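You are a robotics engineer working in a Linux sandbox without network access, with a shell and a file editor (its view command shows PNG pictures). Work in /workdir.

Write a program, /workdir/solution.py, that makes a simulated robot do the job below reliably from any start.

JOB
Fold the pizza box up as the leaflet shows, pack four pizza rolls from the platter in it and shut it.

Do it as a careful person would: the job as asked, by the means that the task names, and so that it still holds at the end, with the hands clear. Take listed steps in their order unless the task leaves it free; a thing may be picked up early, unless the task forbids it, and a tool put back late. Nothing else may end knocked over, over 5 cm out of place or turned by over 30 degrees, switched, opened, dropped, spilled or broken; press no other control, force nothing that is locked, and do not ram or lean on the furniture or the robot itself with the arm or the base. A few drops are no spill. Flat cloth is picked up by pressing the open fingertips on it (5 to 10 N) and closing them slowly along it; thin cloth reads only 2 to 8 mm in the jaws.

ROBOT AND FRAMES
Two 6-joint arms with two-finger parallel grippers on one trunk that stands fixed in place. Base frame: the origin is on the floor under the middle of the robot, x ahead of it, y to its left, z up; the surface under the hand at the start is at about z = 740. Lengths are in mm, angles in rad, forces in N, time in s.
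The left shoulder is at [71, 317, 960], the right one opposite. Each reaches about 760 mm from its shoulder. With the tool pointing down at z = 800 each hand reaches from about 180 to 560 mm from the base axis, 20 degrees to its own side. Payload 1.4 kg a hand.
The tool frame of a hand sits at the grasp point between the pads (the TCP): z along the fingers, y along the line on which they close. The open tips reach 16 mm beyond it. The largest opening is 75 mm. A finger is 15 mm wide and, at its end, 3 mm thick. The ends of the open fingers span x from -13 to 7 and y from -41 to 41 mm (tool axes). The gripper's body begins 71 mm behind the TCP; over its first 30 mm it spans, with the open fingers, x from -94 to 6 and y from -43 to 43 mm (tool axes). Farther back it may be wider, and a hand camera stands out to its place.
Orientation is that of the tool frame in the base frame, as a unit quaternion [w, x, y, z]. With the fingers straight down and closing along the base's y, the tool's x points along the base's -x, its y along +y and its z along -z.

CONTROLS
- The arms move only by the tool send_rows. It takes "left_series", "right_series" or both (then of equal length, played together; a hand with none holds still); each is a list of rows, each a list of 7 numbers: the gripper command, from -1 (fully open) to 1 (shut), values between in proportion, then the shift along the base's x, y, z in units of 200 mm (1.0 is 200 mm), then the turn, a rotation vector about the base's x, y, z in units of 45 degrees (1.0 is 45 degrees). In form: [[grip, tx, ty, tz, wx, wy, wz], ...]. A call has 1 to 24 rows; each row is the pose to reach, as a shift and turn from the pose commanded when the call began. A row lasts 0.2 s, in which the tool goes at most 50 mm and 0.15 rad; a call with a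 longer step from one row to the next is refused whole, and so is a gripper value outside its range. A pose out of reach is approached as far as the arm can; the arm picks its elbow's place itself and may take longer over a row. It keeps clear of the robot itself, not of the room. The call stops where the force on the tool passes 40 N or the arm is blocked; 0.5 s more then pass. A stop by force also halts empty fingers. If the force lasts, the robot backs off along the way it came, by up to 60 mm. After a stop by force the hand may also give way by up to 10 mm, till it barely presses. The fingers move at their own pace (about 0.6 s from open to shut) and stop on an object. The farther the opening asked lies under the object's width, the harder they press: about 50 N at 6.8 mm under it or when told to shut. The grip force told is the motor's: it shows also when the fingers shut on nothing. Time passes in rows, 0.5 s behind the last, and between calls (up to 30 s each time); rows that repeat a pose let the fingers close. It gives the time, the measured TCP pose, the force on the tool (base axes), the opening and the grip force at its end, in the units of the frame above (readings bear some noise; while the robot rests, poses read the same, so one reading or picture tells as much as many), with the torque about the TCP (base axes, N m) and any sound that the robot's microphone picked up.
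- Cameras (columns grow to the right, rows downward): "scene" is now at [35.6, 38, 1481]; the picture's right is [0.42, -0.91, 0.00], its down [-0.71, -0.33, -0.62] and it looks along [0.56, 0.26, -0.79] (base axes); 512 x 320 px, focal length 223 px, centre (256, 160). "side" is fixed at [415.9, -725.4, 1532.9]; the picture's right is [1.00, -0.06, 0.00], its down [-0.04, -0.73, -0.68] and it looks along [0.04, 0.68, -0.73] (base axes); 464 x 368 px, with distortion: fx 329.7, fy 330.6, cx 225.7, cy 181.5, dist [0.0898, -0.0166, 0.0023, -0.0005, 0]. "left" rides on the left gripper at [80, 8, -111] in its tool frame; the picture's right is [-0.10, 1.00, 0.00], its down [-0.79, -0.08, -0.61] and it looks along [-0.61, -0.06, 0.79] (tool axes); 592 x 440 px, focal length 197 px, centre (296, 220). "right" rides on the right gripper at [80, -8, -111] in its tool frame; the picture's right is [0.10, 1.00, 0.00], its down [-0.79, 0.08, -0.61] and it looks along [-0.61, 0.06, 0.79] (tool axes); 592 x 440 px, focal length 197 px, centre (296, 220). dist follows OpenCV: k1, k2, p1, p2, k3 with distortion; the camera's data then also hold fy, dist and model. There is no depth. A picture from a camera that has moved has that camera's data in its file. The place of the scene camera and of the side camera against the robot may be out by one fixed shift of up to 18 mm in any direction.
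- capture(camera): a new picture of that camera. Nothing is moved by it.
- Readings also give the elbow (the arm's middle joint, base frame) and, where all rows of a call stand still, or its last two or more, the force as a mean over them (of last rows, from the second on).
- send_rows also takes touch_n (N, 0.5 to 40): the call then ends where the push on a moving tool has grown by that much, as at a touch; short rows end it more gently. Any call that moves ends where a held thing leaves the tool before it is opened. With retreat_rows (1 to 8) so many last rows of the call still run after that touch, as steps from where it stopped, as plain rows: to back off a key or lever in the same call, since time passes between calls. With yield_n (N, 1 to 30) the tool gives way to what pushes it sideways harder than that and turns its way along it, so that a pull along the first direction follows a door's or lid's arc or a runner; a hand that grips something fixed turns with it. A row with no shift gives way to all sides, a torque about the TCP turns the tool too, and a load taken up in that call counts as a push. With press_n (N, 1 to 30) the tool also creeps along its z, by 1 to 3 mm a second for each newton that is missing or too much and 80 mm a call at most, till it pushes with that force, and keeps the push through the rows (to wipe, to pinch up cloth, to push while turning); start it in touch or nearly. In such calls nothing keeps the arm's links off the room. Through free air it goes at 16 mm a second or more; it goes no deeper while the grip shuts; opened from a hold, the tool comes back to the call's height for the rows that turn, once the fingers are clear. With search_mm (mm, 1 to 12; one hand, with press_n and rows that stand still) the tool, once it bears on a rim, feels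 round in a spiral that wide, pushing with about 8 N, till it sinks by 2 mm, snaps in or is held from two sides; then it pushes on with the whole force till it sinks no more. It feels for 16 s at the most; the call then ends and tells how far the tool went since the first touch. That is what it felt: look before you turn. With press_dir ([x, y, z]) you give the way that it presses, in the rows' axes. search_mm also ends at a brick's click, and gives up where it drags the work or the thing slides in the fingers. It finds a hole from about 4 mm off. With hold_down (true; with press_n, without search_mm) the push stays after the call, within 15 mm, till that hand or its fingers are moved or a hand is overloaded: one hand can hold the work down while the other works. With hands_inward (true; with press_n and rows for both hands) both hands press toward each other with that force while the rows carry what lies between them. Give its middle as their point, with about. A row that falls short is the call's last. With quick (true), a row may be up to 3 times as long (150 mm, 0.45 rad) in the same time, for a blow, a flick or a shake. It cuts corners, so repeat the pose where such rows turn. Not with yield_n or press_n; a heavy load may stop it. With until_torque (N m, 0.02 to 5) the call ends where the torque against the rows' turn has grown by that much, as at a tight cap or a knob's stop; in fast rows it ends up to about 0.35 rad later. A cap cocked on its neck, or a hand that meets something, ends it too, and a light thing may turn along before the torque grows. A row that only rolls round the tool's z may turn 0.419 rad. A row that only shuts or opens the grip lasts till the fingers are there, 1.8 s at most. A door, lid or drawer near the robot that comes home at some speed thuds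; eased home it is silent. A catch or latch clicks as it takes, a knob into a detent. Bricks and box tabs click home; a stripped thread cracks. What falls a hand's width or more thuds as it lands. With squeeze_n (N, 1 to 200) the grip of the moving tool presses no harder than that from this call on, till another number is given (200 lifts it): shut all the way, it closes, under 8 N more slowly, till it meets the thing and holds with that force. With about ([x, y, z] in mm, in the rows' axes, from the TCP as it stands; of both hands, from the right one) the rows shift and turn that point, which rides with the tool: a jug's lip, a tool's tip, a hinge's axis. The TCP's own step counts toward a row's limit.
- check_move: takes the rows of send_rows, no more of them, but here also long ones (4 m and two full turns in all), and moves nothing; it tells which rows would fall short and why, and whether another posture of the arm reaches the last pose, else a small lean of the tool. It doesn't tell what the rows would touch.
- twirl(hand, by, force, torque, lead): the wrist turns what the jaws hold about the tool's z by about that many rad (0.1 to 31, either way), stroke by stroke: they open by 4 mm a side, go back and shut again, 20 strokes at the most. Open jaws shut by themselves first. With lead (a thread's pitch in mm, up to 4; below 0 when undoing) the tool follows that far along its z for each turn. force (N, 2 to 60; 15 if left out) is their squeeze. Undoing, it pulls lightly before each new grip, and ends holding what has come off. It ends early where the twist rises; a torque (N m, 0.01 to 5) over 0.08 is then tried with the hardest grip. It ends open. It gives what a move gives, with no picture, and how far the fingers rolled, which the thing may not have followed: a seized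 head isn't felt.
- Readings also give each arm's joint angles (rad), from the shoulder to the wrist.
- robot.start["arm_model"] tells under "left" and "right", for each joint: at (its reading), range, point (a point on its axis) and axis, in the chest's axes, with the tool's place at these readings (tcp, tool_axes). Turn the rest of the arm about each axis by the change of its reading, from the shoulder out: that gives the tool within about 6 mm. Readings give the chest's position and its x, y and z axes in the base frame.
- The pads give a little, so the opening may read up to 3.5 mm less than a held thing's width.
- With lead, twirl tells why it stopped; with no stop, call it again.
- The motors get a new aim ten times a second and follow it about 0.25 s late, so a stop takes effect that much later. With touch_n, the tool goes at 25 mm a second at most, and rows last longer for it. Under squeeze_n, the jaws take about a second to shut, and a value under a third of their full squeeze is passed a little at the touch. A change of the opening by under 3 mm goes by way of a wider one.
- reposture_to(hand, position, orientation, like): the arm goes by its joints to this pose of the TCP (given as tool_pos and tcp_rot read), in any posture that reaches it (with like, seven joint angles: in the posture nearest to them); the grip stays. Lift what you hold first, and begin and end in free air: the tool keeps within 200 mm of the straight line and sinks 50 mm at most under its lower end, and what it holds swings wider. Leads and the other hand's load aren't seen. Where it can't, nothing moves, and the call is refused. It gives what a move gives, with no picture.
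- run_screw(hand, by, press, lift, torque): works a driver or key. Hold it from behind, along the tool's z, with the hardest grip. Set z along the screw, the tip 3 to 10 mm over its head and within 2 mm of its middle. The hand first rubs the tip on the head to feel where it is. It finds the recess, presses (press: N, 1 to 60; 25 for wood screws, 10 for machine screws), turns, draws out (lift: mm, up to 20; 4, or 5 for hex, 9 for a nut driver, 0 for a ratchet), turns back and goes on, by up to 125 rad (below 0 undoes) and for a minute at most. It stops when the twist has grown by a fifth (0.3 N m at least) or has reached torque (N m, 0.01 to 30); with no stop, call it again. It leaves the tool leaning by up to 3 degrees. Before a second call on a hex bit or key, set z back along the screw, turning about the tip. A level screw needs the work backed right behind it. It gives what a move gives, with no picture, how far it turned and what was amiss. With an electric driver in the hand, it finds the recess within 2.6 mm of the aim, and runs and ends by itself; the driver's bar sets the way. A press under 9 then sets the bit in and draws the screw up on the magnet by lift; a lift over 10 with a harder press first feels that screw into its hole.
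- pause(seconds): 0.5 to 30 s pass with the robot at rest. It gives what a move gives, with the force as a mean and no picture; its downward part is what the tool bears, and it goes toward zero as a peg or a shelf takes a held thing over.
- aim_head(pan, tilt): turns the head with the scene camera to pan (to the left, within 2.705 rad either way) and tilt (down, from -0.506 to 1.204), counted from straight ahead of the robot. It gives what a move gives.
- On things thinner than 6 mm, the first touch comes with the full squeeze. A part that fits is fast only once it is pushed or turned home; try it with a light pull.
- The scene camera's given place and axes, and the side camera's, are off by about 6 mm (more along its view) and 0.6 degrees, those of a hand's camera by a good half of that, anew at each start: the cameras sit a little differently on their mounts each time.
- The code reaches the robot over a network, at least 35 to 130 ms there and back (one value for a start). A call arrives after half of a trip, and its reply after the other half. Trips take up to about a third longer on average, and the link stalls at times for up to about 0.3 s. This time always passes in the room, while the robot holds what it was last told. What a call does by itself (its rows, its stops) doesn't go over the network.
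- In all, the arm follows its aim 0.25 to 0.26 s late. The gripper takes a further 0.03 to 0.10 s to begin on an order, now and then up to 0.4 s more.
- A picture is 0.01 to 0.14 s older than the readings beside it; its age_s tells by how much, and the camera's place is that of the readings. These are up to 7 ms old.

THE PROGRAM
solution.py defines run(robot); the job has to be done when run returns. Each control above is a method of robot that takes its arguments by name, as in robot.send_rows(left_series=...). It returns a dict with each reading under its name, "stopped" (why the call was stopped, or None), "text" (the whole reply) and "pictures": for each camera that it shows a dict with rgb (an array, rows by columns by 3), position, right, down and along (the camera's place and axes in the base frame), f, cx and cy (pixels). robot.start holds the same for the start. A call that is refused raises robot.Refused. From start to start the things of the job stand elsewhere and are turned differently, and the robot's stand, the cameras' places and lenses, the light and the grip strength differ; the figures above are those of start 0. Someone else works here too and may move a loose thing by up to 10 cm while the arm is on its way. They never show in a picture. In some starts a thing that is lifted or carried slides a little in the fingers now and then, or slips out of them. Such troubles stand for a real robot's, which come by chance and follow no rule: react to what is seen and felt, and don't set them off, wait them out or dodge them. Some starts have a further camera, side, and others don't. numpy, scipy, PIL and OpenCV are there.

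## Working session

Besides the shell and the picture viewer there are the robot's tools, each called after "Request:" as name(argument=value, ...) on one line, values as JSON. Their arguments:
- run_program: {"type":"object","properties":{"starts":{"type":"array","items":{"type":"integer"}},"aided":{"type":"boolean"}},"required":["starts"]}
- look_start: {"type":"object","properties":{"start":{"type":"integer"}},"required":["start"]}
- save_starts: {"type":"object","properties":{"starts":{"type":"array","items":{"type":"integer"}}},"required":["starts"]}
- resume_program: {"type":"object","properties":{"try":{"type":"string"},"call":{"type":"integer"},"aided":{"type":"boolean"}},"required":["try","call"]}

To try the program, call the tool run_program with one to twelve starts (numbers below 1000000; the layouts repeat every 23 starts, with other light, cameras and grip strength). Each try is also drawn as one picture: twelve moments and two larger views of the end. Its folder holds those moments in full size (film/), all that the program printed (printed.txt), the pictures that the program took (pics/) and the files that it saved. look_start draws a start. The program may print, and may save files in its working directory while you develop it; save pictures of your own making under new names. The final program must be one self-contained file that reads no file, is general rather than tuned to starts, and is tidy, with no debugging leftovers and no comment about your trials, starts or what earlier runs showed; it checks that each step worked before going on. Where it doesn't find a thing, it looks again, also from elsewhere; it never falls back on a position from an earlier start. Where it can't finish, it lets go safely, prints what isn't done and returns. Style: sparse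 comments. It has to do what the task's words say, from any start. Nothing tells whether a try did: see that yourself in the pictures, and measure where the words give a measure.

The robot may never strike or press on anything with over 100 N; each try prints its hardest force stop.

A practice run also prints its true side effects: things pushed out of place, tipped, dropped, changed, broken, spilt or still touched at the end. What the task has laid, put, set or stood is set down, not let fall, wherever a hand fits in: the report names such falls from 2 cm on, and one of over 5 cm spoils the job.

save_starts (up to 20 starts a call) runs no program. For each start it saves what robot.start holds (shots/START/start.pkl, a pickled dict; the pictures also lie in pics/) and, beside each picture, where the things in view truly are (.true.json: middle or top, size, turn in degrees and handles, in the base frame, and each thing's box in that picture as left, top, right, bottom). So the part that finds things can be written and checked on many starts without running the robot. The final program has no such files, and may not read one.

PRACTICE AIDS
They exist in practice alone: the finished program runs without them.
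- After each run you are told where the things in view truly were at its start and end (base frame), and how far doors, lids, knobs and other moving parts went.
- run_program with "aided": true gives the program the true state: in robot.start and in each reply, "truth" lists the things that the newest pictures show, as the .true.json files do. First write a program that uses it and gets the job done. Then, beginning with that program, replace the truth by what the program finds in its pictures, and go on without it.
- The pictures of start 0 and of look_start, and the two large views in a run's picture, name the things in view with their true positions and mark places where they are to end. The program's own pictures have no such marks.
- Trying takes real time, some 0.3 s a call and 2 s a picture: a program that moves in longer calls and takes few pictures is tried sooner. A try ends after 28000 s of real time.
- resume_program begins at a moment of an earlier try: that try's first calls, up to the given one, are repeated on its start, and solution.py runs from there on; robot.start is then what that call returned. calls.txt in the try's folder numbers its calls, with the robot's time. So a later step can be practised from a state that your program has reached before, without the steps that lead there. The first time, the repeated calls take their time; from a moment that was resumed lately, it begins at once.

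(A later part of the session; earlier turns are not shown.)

View /workdir/tmp/m1.png

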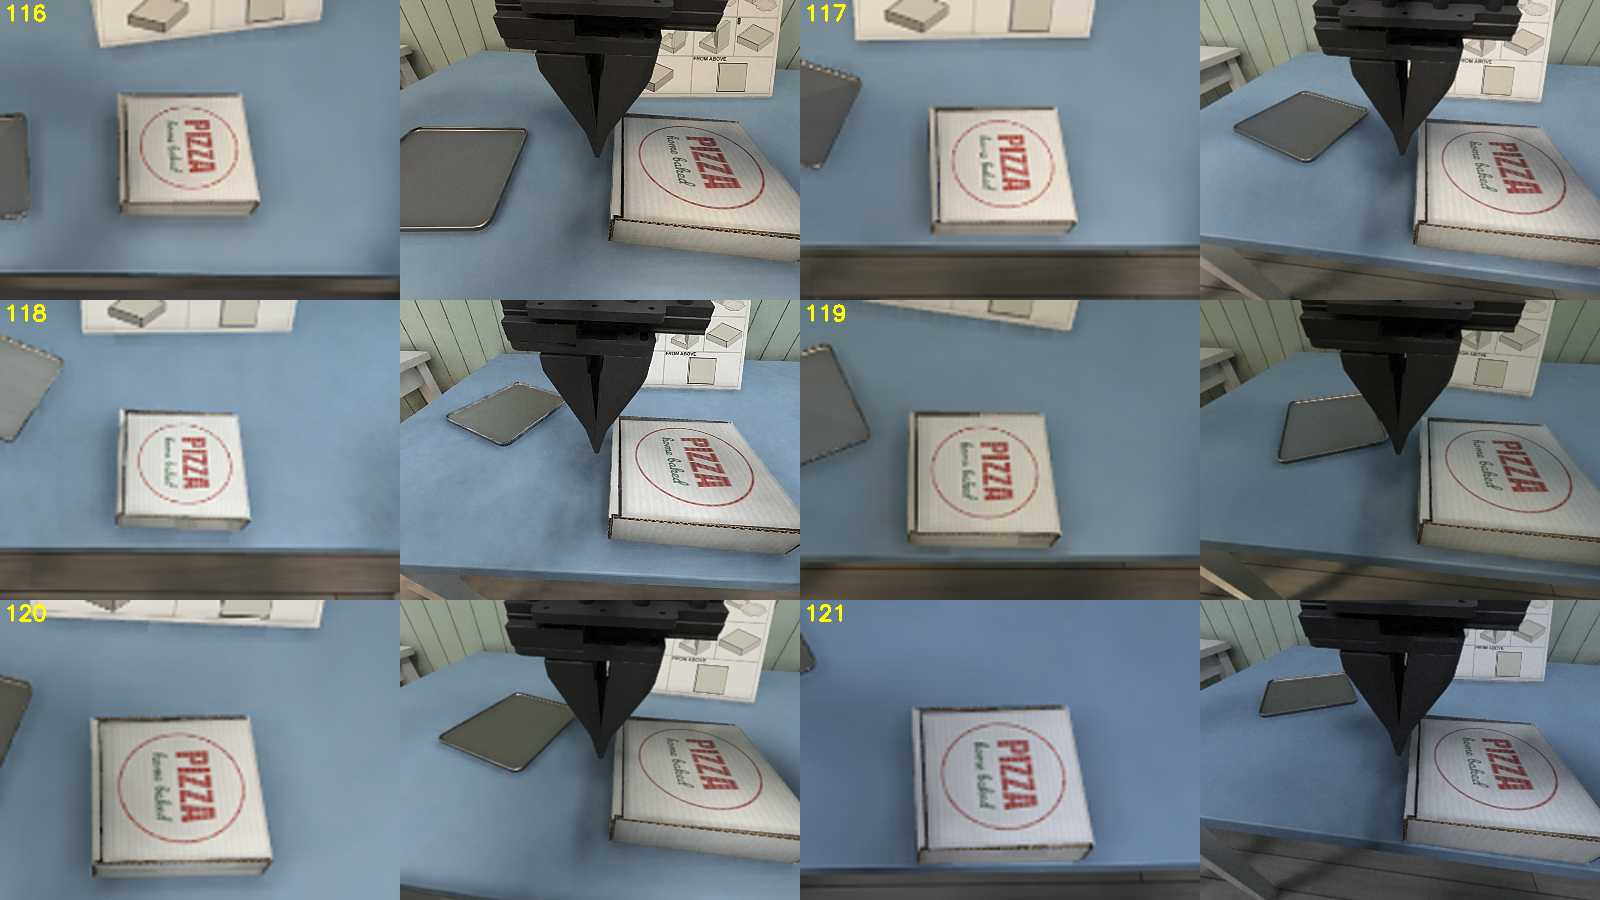

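View /workdir/tmp/m2.png

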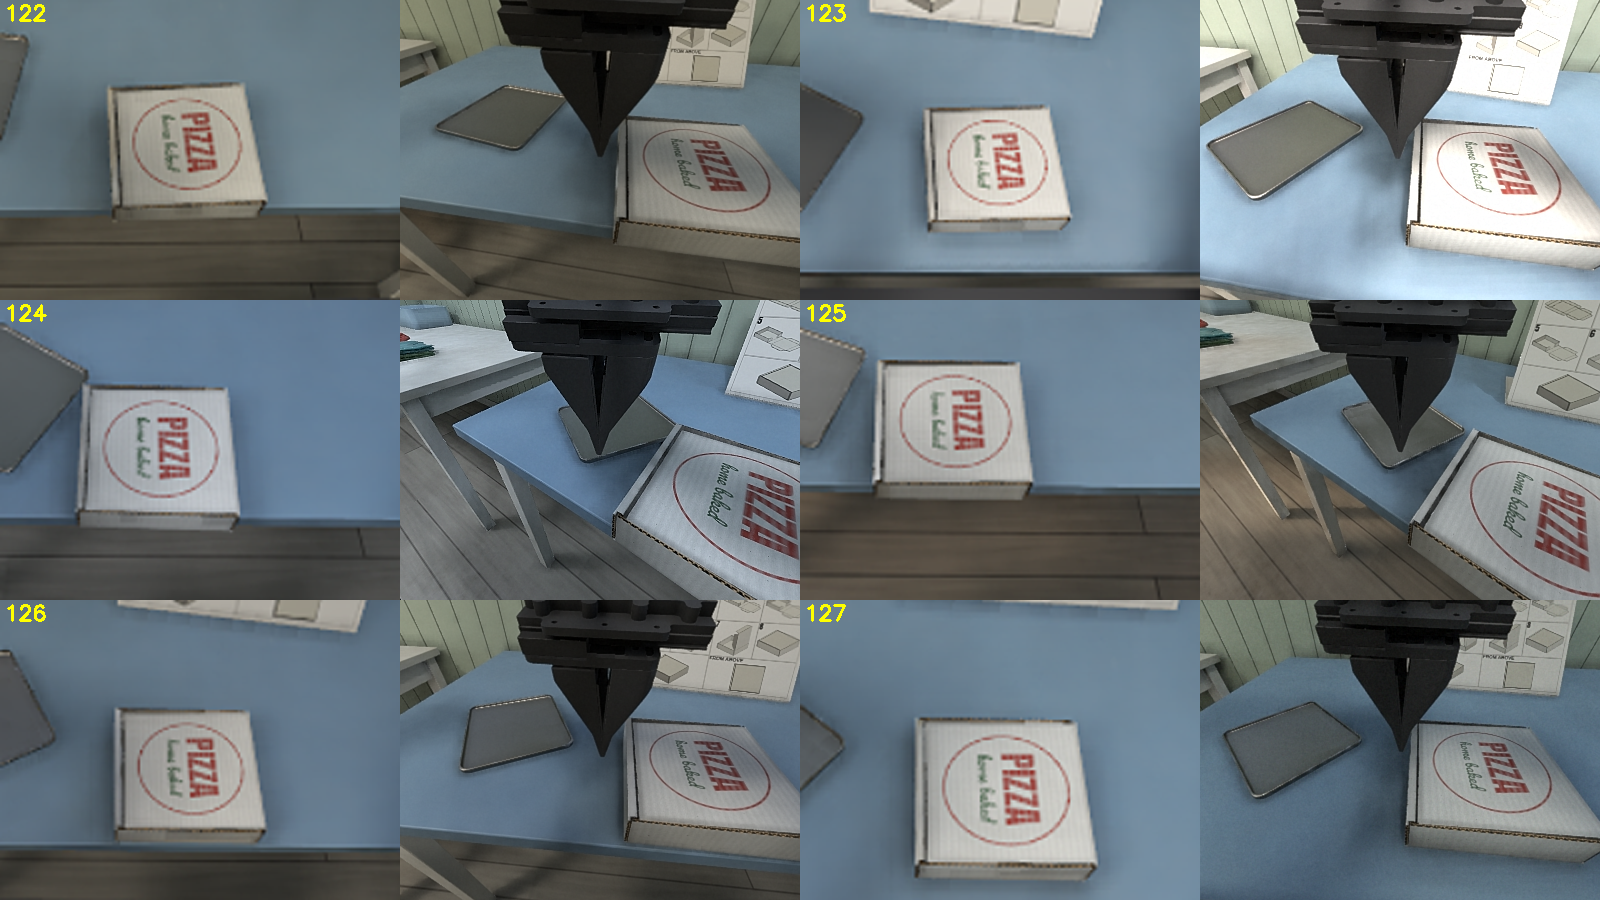

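```bash
cd /workdir && head -5 runs/085_start116/calls.txt && for n in $(seq 116 127); do echo "== $n"; grep -iE "stop|thud|slip|left the|crack" runs/085_start$n/calls.txt | cut -c1-170 | grep -viE "touch" | head -8; done
```

```text
1 2.8 s send_rows
2 6.0 s send_rows
3 9.2 s send_rows
4 10.3 s aim_head
5 10.4 s capture
== 116
== 117
== 118
== 119
== 120
== 121
== 122
== 123
== 124
== 125
== 126
== 127
```

```bash
cd /workdir && sed -n 1,520p solution.py
```

```text
"""Folds a pizza box from its flat blank, packs four rolls in it and shuts it.

Lengths are in mm. The box frame stands on the table under the middle of the base panel, X toward
the front wall and Y toward the near side. In panel names n is near and f is far; S is a side,
FE and BE are ears, FW, WT and IW make the front wall, BW is the back wall, W a wing, FL the flap.
"""
import copy
import re
from itertools import product

import cv2
import numpy as np
from scipy.ndimage import map_coordinates
from scipy.spatial.transform import Rotation

HANDS = LEFT, RIGHT = 'left', 'right'
TABLE = 740
UP = np.array([0, 0, 1.])
DOWN = np.diag([-1., 1, -1])
rad, norm = np.radians, np.linalg.norm


class Stuck(Exception):
    """A step cannot go on as things stand."""


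# ---- Rigid motions

def rotv(w):
    angle = np.sqrt(np.dot(w, w))
    if angle < 1e-12:
        return np.eye(3)
    x, y, z = np.asarray(w) / angle
    K = np.array([[0, -z, y], [z, 0, -x], [-y, x, 0]])
    return np.eye(3) + np.sin(angle) * K + (1 - np.cos(angle)) * K @ K


def rx(deg):
    return rotv([rad(deg), 0, 0])


def ry(deg):
    return rotv([0, rad(deg), 0])


def rz(deg):
    return rotv([0, 0, rad(deg)])


def T(R=None, p=(0, 0, 0)):
    M = np.eye(4)
    M[:3, 3] = p
    if R is not None:
        M[:3, :3] = R
    return M


def inv(M):
    return T(M[:3, :3].T, -M[:3, :3].T @ M[:3, 3])


def apply(M, points):
    return np.asarray(points, float) @ M[:3, :3].T + M[:3, 3]


def about(point, w):
    R = rotv(w)
    return T(R, point - R @ point)


def change(A, B):
    """The shift and the rotation vector that take pose A to pose B."""
    return B[:3, 3] - A[:3, 3], Rotation.from_matrix(B[:3, :3] @ A[:3, :3].T).as_rotvec()


def apart(A, B, mm, angle):
    """How many steps of this length or this turn lie between two poses."""
    shift, turn = change(A, B)
    return max(norm(shift) / mm, norm(turn) / angle)


def between(A, B, mm, angle):
    shift, turn = change(A, B)
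    count = int(apart(A, B, mm, angle)) + 1
    return [T(rotv(t * turn) @ A[:3, :3], A[:3, 3] + t * shift)
            for t in np.arange(1, count + 1) / count]


def x_y_yaw(M):
    return M[0, 3], M[1, 3], np.arctan2(M[1, 0], M[0, 0])


def raised(M, dz):
    return T(None, [0, 0, dz]) @ M


def drawn_back(M, distance):
    return M @ T(None, [0, 0, -distance])


def polar(r, deg):
    return r * np.array([np.cos(rad(deg)), np.sin(rad(deg))])


# ---- The arms

SIGN = {LEFT: -1, RIGHT: 1}
LIMITS = np.array([[-2.583, 3.019], [-1.535, 2.059], [.035, 3.054],
                   [-1.535, 1.535], [.035, 3.106], [-2.059, 2.059]])
STIFFNESS = np.array([80, 80, 80, 10, 10, 10])
UPPER_ARM, FOREARM, CRANK = 264., np.hypot(245, 60), np.arctan2(60, 245)
PARKED = {hand: T(DOWN, [215, -610 * SIGN[hand], 950]) for hand in HANDS}


def other(hand):
    return RIGHT if hand == LEFT else LEFT


def links(hand, Q):
    """For each posture in Q, the frames of the six links and of the tool."""
    s, Q = SIGN[hand], np.atleast_2d(Q).T
    A, out = np.eye(4), []
    for offset, axis, angle in (([60, -300 * s, 960], 2, s * Q[0]), ([20, 0, 0], 1, Q[1]),
                                ([0, 0, 264], 1, Q[2] - np.pi / 2),
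                                ([245, 0, 60], 1, Q[3] - np.pi / 2),
                                ([0, 0, -74], 0, -s * (Q[4] - np.pi / 2)),
                                ([0, 0, 0], 2, -s * Q[5])):
        M = np.tile(T(None, offset), (len(angle), 1, 1))
        i, j = (axis + 1) % 3, (axis + 2) % 3
        M[:, i, i] = M[:, j, j] = np.cos(angle)
        M[:, j, i], M[:, i, j] = np.sin(angle), -np.sin(angle)
        A = A @ M
        out.append(A)
    return out + [A @ T(DOWN, [-44, 0, -166.3])]


def fk(hand, q):
    return links(hand, q)[6][0]


def joint_axes(hand, q):
    """The tool's pose, and a point on and the direction of each joint's axis."""
    s, F = SIGN[hand], np.array(links(hand, q))[:, 0]
    local = [[0, 0, s], [0, 1, 0], [0, 1, 0], [0, 1, 0], [-s, 0, 0], [0, 0, -s]]
    return F[6], F[:6, :3, 3], np.einsum('nij,nj->ni', F[:6, :3, :3], local)


def ik(hand, M):
    """The joint angles for a pose and their least margin to a limit, below 0 out of reach."""
    s = SIGN[hand]
    wrist = apply(M, [-44, 0, -166.3]) - [60, -300 * s, 960]
    swing = np.arctan2(wrist[1], wrist[0])
    B = rotv([0, 0, -swing]) @ M[:3, :3] @ DOWN
    lean = np.arcsin(np.clip(-B[1, 2], -1, 1))
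    pitch, roll = np.arctan2(B[0, 2], B[2, 2]), np.arctan2(B[1, 0], B[1, 1])
    r, z = np.hypot(*wrist[:2]) - 20 + 74 * np.sin(pitch), wrist[2] + 74 * np.cos(pitch)
    span = np.hypot(r, z)
    bend = np.arccos(np.clip((span**2 - UPPER_ARM**2 - FOREARM**2)
                             / (2 * UPPER_ARM * FOREARM), -1, 1))
    shoulder = np.arctan2(r, z) - np.arctan2(FOREARM * np.sin(bend),
                                             UPPER_ARM + FOREARM * np.cos(bend))
    elbow = bend + CRANK
    q = np.array([s * swing, shoulder, elbow, pitch - shoulder - elbow + np.pi,
                  np.pi / 2 - s * lean, -s * roll])
    return q, min((q - LIMITS[:, 0]).min(), (LIMITS[:, 1] - q).min(),
                  (UPPER_ARM + FOREARM - 8 - span) / 100)


def postures(hand, poses):
    Q, margins = zip(*(ik(hand, M) for M in poses))
    return np.array(Q), min(margins)


def within_reach(hand, M):
    """A pose near M that keeps off the joint limits and off the stretched elbow."""
    q = ik(hand, M)[0]
    low = LIMITS[:, 0] + [.02, .02, .5, .02, .02, .02]
    q += max(low[2] - q[2], 0) * np.array([0, -.5, 1, -.5, 0, 0])
    return fk(hand, np.clip(q, low, LIMITS[:, 1] - .02))


def gravity_load(hand, q):
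    """The weight's torque on the four middle joints, less its usual value."""
    _, points, axes = joint_axes(hand, q)
    F, torque = links(hand, q), np.zeros(6)
    for i, centre, kg in ((1, [0, 0, 132], 1.3), (2, [122, 0, 55], 1.), (3, [0, 0, -50], .45),
                          (4, [0, 0, -10], .4), (5, [-10, 0, -75], .75)):
        moment = np.cross(apply(F[i][0], centre) - points[:i + 1], [0, 0, -9.81e-3 * kg])
        torque[:i + 1] += (moment * axes[:i + 1]).sum(1)
    return torque[1:5] - [10.5, 5, 0, 0]


def beads(a, b, radius, count):
    return [[*c, radius] for c in np.linspace(a, b, count)]


def finger_beads(gap):
    out = []
    for side, (x0, x1, z, r, count) in product((-1, 1), (
            (-4, 4, 13.5, 2.5, 2), (-16, 3, 0, 3.5, 3),
            (-31, 0, -20, 6.5, 3), (-48, -5, -40, 12, 3))):
        y = side * (gap / 2 + .8 * r)
        out += beads([x0, y, z], [x1, y, z], r, count)
    return out


ARM_BEADS = [(1, beads([0, 0, 60], [0, 0, 264], 45, 5)),
             (2, beads([0, 0, 0], [50, 0, 60], 45, 2) + beads([90, 0, 60], [245, 0, 60], 40, 5)),
             (3, beads([0, 0, 0], [60, 0, -25], 42, 2) + beads([70, 0, -74], [0, 0, -74], 38, 3)),
             (6, beads([-44, 0, -166], [-44, 0, -110], 34, 3)
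              + beads([20, 0, -128], [85, 0, -118], 21, 4)
              + [b for y in (-32, 0, 32) for b in beads([-78, y, -76], [-10, y, -76], 18, 3)])]
FINGER_BEADS = len(finger_beads(0))


def spheres(hand, Q, gap):
    """Spheres that fill the arm in each posture: their centres and radii, the fingers last."""
    F, centres, radii = links(hand, Q), [], []
    for i, part in ARM_BEADS + [(6, finger_beads(gap))]:
        part = np.array(part, float)
        centres.append(np.einsum('nij,kj->nki', F[i][:, :3, :3], part[:, :3])
                       + F[i][:, None, :3, 3])
        radii.append(part[:, 3])
    return np.concatenate(centres, 1), np.concatenate(radii)


def clear_of_room(P, r, leaflet):
    """Clearance from the robot's own trunk and from the leaflet, which leans back from its foot."""
    P, r = P[:, 5:], r[5:]
    gaps = [norm(np.maximum(np.maximum(low - P, P - high), 0), axis=-1) for low, high in
            np.array([[[-300, -430, 0], [180, 430, 880]], [[-100, -90, 880], [90, 90, 1600]]])]
    for x, y in leaflet:
        gaps.append(np.hypot(np.maximum(.97 * (x - P[..., 0] + .25 * (P[..., 2] - TABLE)), 0),
                             np.maximum(abs(P[..., 1] - y) - 20, 0)))
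    return (np.min(gaps, 0) - r).min(1)


def clear_of_arm(P, r, P2, r2):
    keep = r > 10
    keep[-FINGER_BEADS::FINGER_BEADS // 2] = True
    distance = norm(P[:, keep, None] - P2[:, None, keep], axis=-1)
    return (distance - r[keep, None] - r2[keep]).min((1, 2))


# ---- The blank

def mirrored(half):
    return half + [(x, -y) for x, y in half[::-1]]


def blank():
    """For each panel: its parent, a point on its crease, the way into it, its outline."""
    panels = {
        'base': (None, (0, 0), (1, 0), mirrored([(96.6, 91.6), (-96.6, 91.6)])),
        'FW': ('base', (96.6, 0), (1, 0), mirrored([(144.7, 92.5), (96.6, 92.5)])),
        'WT': ('FW', (144.7, 0), (1, 0), mirrored([(151.3, 88.5), (144.7, 88.5)])),
        'IW': ('WT', (151.3, 0), (1, 0), mirrored([(196.5, 33), (199.5, 35), (199.5, 66.5),
                                                   (196.5, 68.5), (196.5, 86.5), (151.3, 88.5)])),
        'BW': ('base', (-96.6, 0), (-1, 0), mirrored([(-96.6, 91.6), (-144.7, 91.6)])),
        'LID': ('BW', (-144.7, 0), (-1, 0), mirrored([(-144.7, 87), (-328, 87)])),
        'FL': ('LID', (-328, 0), (-1, 0), mirrored([(-328, 81.5), (-367.3, 71)]))}
    for side, m in (('n', 1), ('f', -1)):
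        for name, parent, point, way, outline in (
                ('S', 'base', (0, 91.6), (0, 1),
                 [(93.2, 91.6), (93.2, 140), (-93.4, 140), (-93.4, 91.6)]),
                ('FE', side + 'S', (93.2, 116), (1, 0),
                 [(93.2, 94.9), (152.5, 94.9), (152.5, 127.3), (133.5, 137.9), (93.2, 137.9)]),
                ('BE', side + 'S', (-93.4, 116), (-1, 0),
                 [(-93.4, 138), (-130, 138), (-149, 127.5), (-149, 94.7), (-93.4, 94.7)]),
                ('W', 'LID', (-236, 87), (0, 1),
                 [(-150, 87), (-153, 96), (-159, 104), (-169, 112.5), (-180, 119.5),
                  (-196, 126.8), (-305, 126.8), (-321.5, 87)])):
            panels[side + name] = (parent, (point[0], m * point[1]), (way[0], m * way[1]),
                                   [(x, m * y) for x, y in outline][::m])
    return panels


PANELS = blank()
NAMES = list(PANELS)
HINGES = NAMES[1:]
FLAT = np.zeros(len(HINGES))
SLOTS = [[(87.5, m * 32), (87.5, m * 68.5), (91.4, m * 68.5), (91.4, m * 32)][::m] for m in (1, -1)]
WIDTH = {'nS': 48.3, 'fS': 48.3, 'nW': 39.8, 'fW': 39.8, 'FL': 39.3}
LOCKED = dict(FW=89.6, WT=80, IW=100, nFE=90, fFE=90, nS=88.7, fS=88.7)


def hangs_on(name, root):
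    return name is not None and (name == root or hangs_on(PANELS[name][0], root))


def branch(root):
    return [name for name in NAMES if hangs_on(name, root)]


def frames(angles):
    """For each panel, the map from the flat blank (middle plane z = 0) to the box frame."""
    F = {'base': T(None, [0, 0, 1.5])}
    for name, angle in zip(HINGES, angles):
        parent, point, (x, y), _ = PANELS[name]
        F[name] = F[parent] @ about([*point, 0], [y * angle, -x * angle, 0])
    return F


def crease(angles, name):
    """A crease's frame: x along it, y into its panel as if that lay flat."""
    parent, point, way, _ = PANELS[name]
    y = np.array([*way, 0.])
    return frames(angles)[parent] @ T(np.c_[np.cross(y, UP), y, UP], [*point, 0])


def hull(outline):
    """A panel as half planes: outward normals and offsets."""
    corners = cv2.convexHull(np.float32(outline))[:, 0].astype(float)
    sides = np.roll(corners, -1, 0) - corners
    normals = np.c_[sides[:, 1], -sides[:, 0]] / norm(sides, axis=1)[:, None]
    normals *= np.sign(((corners - corners.mean(0)) * normals).sum(1))[:, None]
    return normals, (normals * corners).sum(1)


def edge_points():
    """Points on the cut edges and along the front wall's top: place, normal, panel, whether cut."""
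    out = [([146.2, y, 0], [1, 0, 0], NAMES.index('FW'), False) for y in np.arange(-86, 87, 4.)]
    for i, (name, (parent, _, _, outline)) in enumerate(PANELS.items()):
        creases = [PANELS[c][1:3] for c in HINGES if name in (c, PANELS[c][0])]
        for ring in map(np.array, [outline] + (SLOTS if parent is None else [])):
            for a, b in zip(ring, np.roll(ring, -1, 0)):
                if any(abs((a - point) @ way) + abs((b - point) @ way) < .1
                       for point, way in creases):
                    continue
                count, (x, y) = int(norm(b - a) / 4), (b - a) / norm(b - a)
                out += [([*(a + (b - a) * (k + .5) / count), 0], [y, -x, 0], i, True)
                        for k in range(count)]
    return map(np.array, zip(*out))


HULLS = [hull(PANELS[name][3]) for name in NAMES]
EDGE_POINT, EDGE_NORMAL, EDGE_PANEL, EDGE_CUT = edge_points()
EDGE_WHEN_LOCKED = ~np.isin(np.array(NAMES)[EDGE_PANEL], ['base', 'WT', 'IW', 'nFE', 'fFE'])
MOVED_BY = np.array([[hangs_on(name, hinge) for hinge in HINGES] for name in NAMES])


def clear_of_card(P, B, angles, skip):
    """Distance from the table and from the panels."""
    F, distance = frames(angles), P[..., 2] - B[2, 3]
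    for name, (normals, offsets) in zip(NAMES, HULLS):
        if name not in skip:
            X = apply(inv(B @ F[name]), P)
            outside = np.maximum((X[..., :2] @ normals.T - offsets).max(-1), 0)
            distance = np.minimum(distance, np.hypot(outside, X[..., 2]) - 1.5)
    return distance


def finger(frame, x, y, z, phi, gap, flip, pitch=0, which=0):
    """The tool's pose with a fingertip at x, y, z of a crease's frame.

    The hand stands at phi degrees over that frame's y and closes across the crease. The tip is
    that of the outer finger (which = 1) or of the inner one (-1), or the point between them (0).
    A pitch over 0 leans the hand along the crease, away from its camera's side.
    """
    R = rx(phi - 90) @ rz(180 * flip) @ ry(pitch) @ DOWN
    corner = np.clip(.5 - 60 * R[2, 0], -7, 6) if pitch else .5
    return frame @ T(R, [x, y, z] - R @ [corner, which * (-1)**flip * gap / 2, 16])


def over(X, Y, z, azimuth, lean=0):
    """The tool's pose with its tip over a point of the box frame, leaning along its own x."""
    return finger(T(rz(azimuth), [X, Y, 0]), 0, 0, z, 90, 0, 0, lean)


def lasting(peak, seconds=1):
    """The angle that a crease springs back to when it has been held so long at this one."""
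    return peak * (.6 - .1 * np.exp(-seconds / 3))

# ---- Seeing

FINGERTIPS = np.array([[5.6, 38.5, 15.6], [5.6, -38.5, 15.6]])


def camera_pose(picture):
    U, _, V = np.linalg.svd(np.c_[picture['right'], picture['down'], picture['along']])
    return T(U @ V, picture['position'])


def project(picture, P):
    return (P[..., :2] / np.maximum(P[..., 2:], 1) * picture['f']
            + [picture['cx'] - .5, picture['cy'] - .5])


def from_above(picture, C, mask, xs, ys, z):
    """A mask of the picture as it lies on the level z; rows go along y, columns along x."""
    grid = np.stack(np.meshgrid(xs, ys, [z]), -1)[:, :, 0]
    pixels = np.float32(project(picture, apply(inv(C), grid)))
    return cv2.remap(np.uint8(mask), pixels, None, cv2.INTER_NEAREST)


def table_and_card(rgb):
    """Masks of the blue table and of whitish things, whatever the colour cast."""
    R, G, B = cv2.GaussianBlur(np.float32(rgb), (0, 0), 1.2).transpose(2, 0, 1)
    level = np.percentile(R, 97)
    white = (R >= .85 * min(level, 249)) & (R <= max(np.percentile(R, 60), 249))
    blue, green = (B - R) / (B + R + 10), (G - (R + B) / 2) / (G + 10)
    if white.any():
        blue, green = blue - np.median(blue[white]), green - np.median(green[white])
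    return ((blue > .1) & (B > .3 * level),
            (blue < .085) & (blue > -.11) & (abs(green) < .05) & (R > .45 * level))


def orange(rgb):
    R, G, B = cv2.GaussianBlur(np.float32(rgb), (0, 0), .8).transpose(2, 0, 1)
    mask = np.uint8(((R - B) / (R + B + 20) > .22) & (R > 1.12 * G))
    return cv2.morphologyEx(mask, cv2.MORPH_CLOSE, np.ones((3, 3)))


def table_edge(picture, C):
    xs = np.arange(170, 520, 2.)
    blue = from_above(picture, C, table_and_card(picture['rgb'])[0], xs,
                      np.arange(-600, 400, 5.), TABLE - 28)
    blue = cv2.morphologyEx(blue, cv2.MORPH_OPEN, np.ones((3, 11)))
    rows = blue[blue.any(1)]
    if len(rows) < 30:
        raise Stuck("the table's edge is not to be seen")
    return np.percentile(xs[rows.argmax(1)], 40)


def leaflet_foot(picture, C, edge, box, rolls):
    """Points along the near edge of what is white and is neither the blank nor the platter."""
    xs, ys = np.arange(edge + 250, 1000, 4.), np.arange(-700, 500, 4.)
    grid = np.stack(np.meshgrid(xs, ys, [TABLE]), -1)[:, :, 0]
    X, Y, _ = apply(inv(box), grid).transpose(2, 0, 1)
    white = from_above(picture, C, table_and_card(picture['rgb'])[1], xs, ys, TABLE)
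    white[(X > -385) & (X < 215) & (abs(Y) < 155)] = 0
    for xy in rolls:
        white[norm(grid[..., :2] - xy, axis=-1) < 75] = 0
    white = cv2.morphologyEx(white, cv2.MORPH_OPEN, np.ones((13, 13)))
    bands = white.reshape(-1, 10, len(xs)).any(1)
    return [(xs[band.argmax()], y) for band, y in zip(bands, ys[5::10]) if band.any()]


def find_rolls(picture, C, edge):
    """The middles of the round orange things on the table, the clearest first."""
    xs, ys = np.arange(edge - 40, 800, 2.), np.arange(-500, 620, 2.)
    mask = np.float32(from_above(picture, C, orange(picture['rgb']), xs, ys, TABLE + 14))
    y, x = np.mgrid[-17:18, -17:18] * 2.
    disc, ring = np.hypot(x, y) <= 25, abs(np.hypot(x, y) - 32) <= 2
    match = cv2.filter2D(mask, -1, disc / disc.sum() - .5 * ring / ring.sum())
    match, found = cv2.GaussianBlur(match, (0, 0), 2), []
    while match.max() > .45 and len(found) < 8:
        row, column = np.unravel_index(match.argmax(), match.shape)
        found.append(np.array([xs[column], ys[row]]))
        cv2.circle(match, (int(column), int(row)), 20, 0, -1)
    return found


def print_on_top(picture, C):
    """Whether the lid's red lettering lies over the middle of the box; C is in the box frame."""
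    grid = np.arange(-60, 61, 2.)
    R, G = (np.float32(from_above(picture, C, picture['rgb'][..., k], grid, grid, 50))
            for k in (0, 1))
    redness = (R - G) / (R + G + 10)
    rows, _ = np.nonzero(redness - np.median(redness) > .1)
    return len(rows) > 150 and abs(grid[rows].mean()) < 16


def card_and_ring(angles):
    """Points on the card, and points on the table around it."""
    F, on, footprint = frames(angles), [], np.zeros((340, 640), np.uint8)
    grid = np.stack(np.meshgrid(np.arange(-396, 240, 16), np.arange(-168, 169, 16), [0]), -1)
    grid = grid.reshape(-1, 3)
    for name, (normals, offsets) in zip(NAMES, HULLS):
        on.append(apply(F[name], grid[(grid[:, :2] @ normals.T - offsets).max(1) < -3]))
        outline = apply(F[name], [(*corner, 0) for corner in PANELS[name][3]])
        cv2.fillPoly(footprint, [np.int32(outline[:, :2] + [400, 170])], 1)
    away = cv2.distanceTransform(1 - footprint, cv2.DIST_L2, 3)[grid[:, 1] + 170, grid[:, 0] + 400]
    return np.vstack(on), grid[(away > 4) & (away < 36)]


def locate(picture, hidden, C, angles, around, reach, turn):
    """The likeliest places of the box by colour: rows of a score up to 1, x, y and yaw."""
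    on, ring = card_and_ring(angles)
    P, layer = np.vstack([on, ring]), np.repeat([0, 1], [len(on), len(ring)])
    table, card = (mask & (hidden == 0) for mask in table_and_card(picture['rgb']))
    value = np.float32([card - 3. * table, 1.5 * table - .7 * card]) / (len(on) + 1.5 * len(ring))
    value, Ci, size = np.pad(value, ((0, 0), (1, 1), (1, 1))), inv(C), hidden.shape[::-1]

    def rate(centre, reach, step, turn, turn_step):
        d = np.arange(-reach, reach + .1, step)
        xy = np.stack(np.meshgrid(d, d), -1).reshape(-1, 2) + centre[:2]
        origins, out = np.float32(apply(Ci, np.c_[xy, np.full(len(xy), TABLE)])), []
        for yaw in centre[2] + rad(np.arange(-turn, turn + .1, turn_step)):
            turned = np.float32(P @ (Ci[:3, :3] @ rotv([0, 0, yaw])).T)
            u = np.clip(project(picture, origins[:, None] + turned) + 1.5, 0, np.add(size, 1))
            u = u.astype(int)
            out.append(np.c_[value[layer, u[..., 1], u[..., 0]].sum(1), xy, np.full(len(xy), yaw)])
        return np.vstack(out)

    rated, best = rate(np.array(around), reach, 14, turn, 5), []
    for _ in range(4):
        top = rated[rated[:, 0].argmax(), 1:]
        fine = rate(top, 12, 4, 4.5, 1.5)
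        best.append(fine[fine[:, 0].argmax()])
        rated = rated[norm((rated[:, 1:] - top) * [1, 1, 150], axis=1) > 40]
    return sorted(best, key=lambda row: -row[0])


def fingertip_pixel(picture, mount, tip):
    """The end of the dark finger near this point of the tool frame, or None."""
    end, shaft = project(picture, apply(inv(mount), [tip, tip + [-5, 0, -20]]))
    along = (end - shaft) / norm(end - shaft)
    across = np.array([-along[1], along[0]])
    a, b = np.arange(-22, 16, .25), np.arange(-16, 16, .25)
    X = end + a[:, None, None] * along + b[None, :, None] * across
    grey = map_coordinates(np.float32(picture['rgb'].max(2)), [X[..., 1], X[..., 0]], order=1)
    dark, light = np.percentile(grey, 3), np.median(grey[-30:])
    count, labels = cv2.connectedComponents(np.uint8(grey < (dark + light) / 2))
    if count < 2 or light - dark < 50:
        return None
    blob = labels == np.bincount(labels[0], minlength=count)[1:].argmax() + 1
    i, width = np.where(blob.any(1))[0].max(), blob.sum(1)
    if not 25 <= i <= len(a) - 8 or width[i - 10] > 30 or width[i - 24] > 48 or width[i - 8] < 8:
        return None
```

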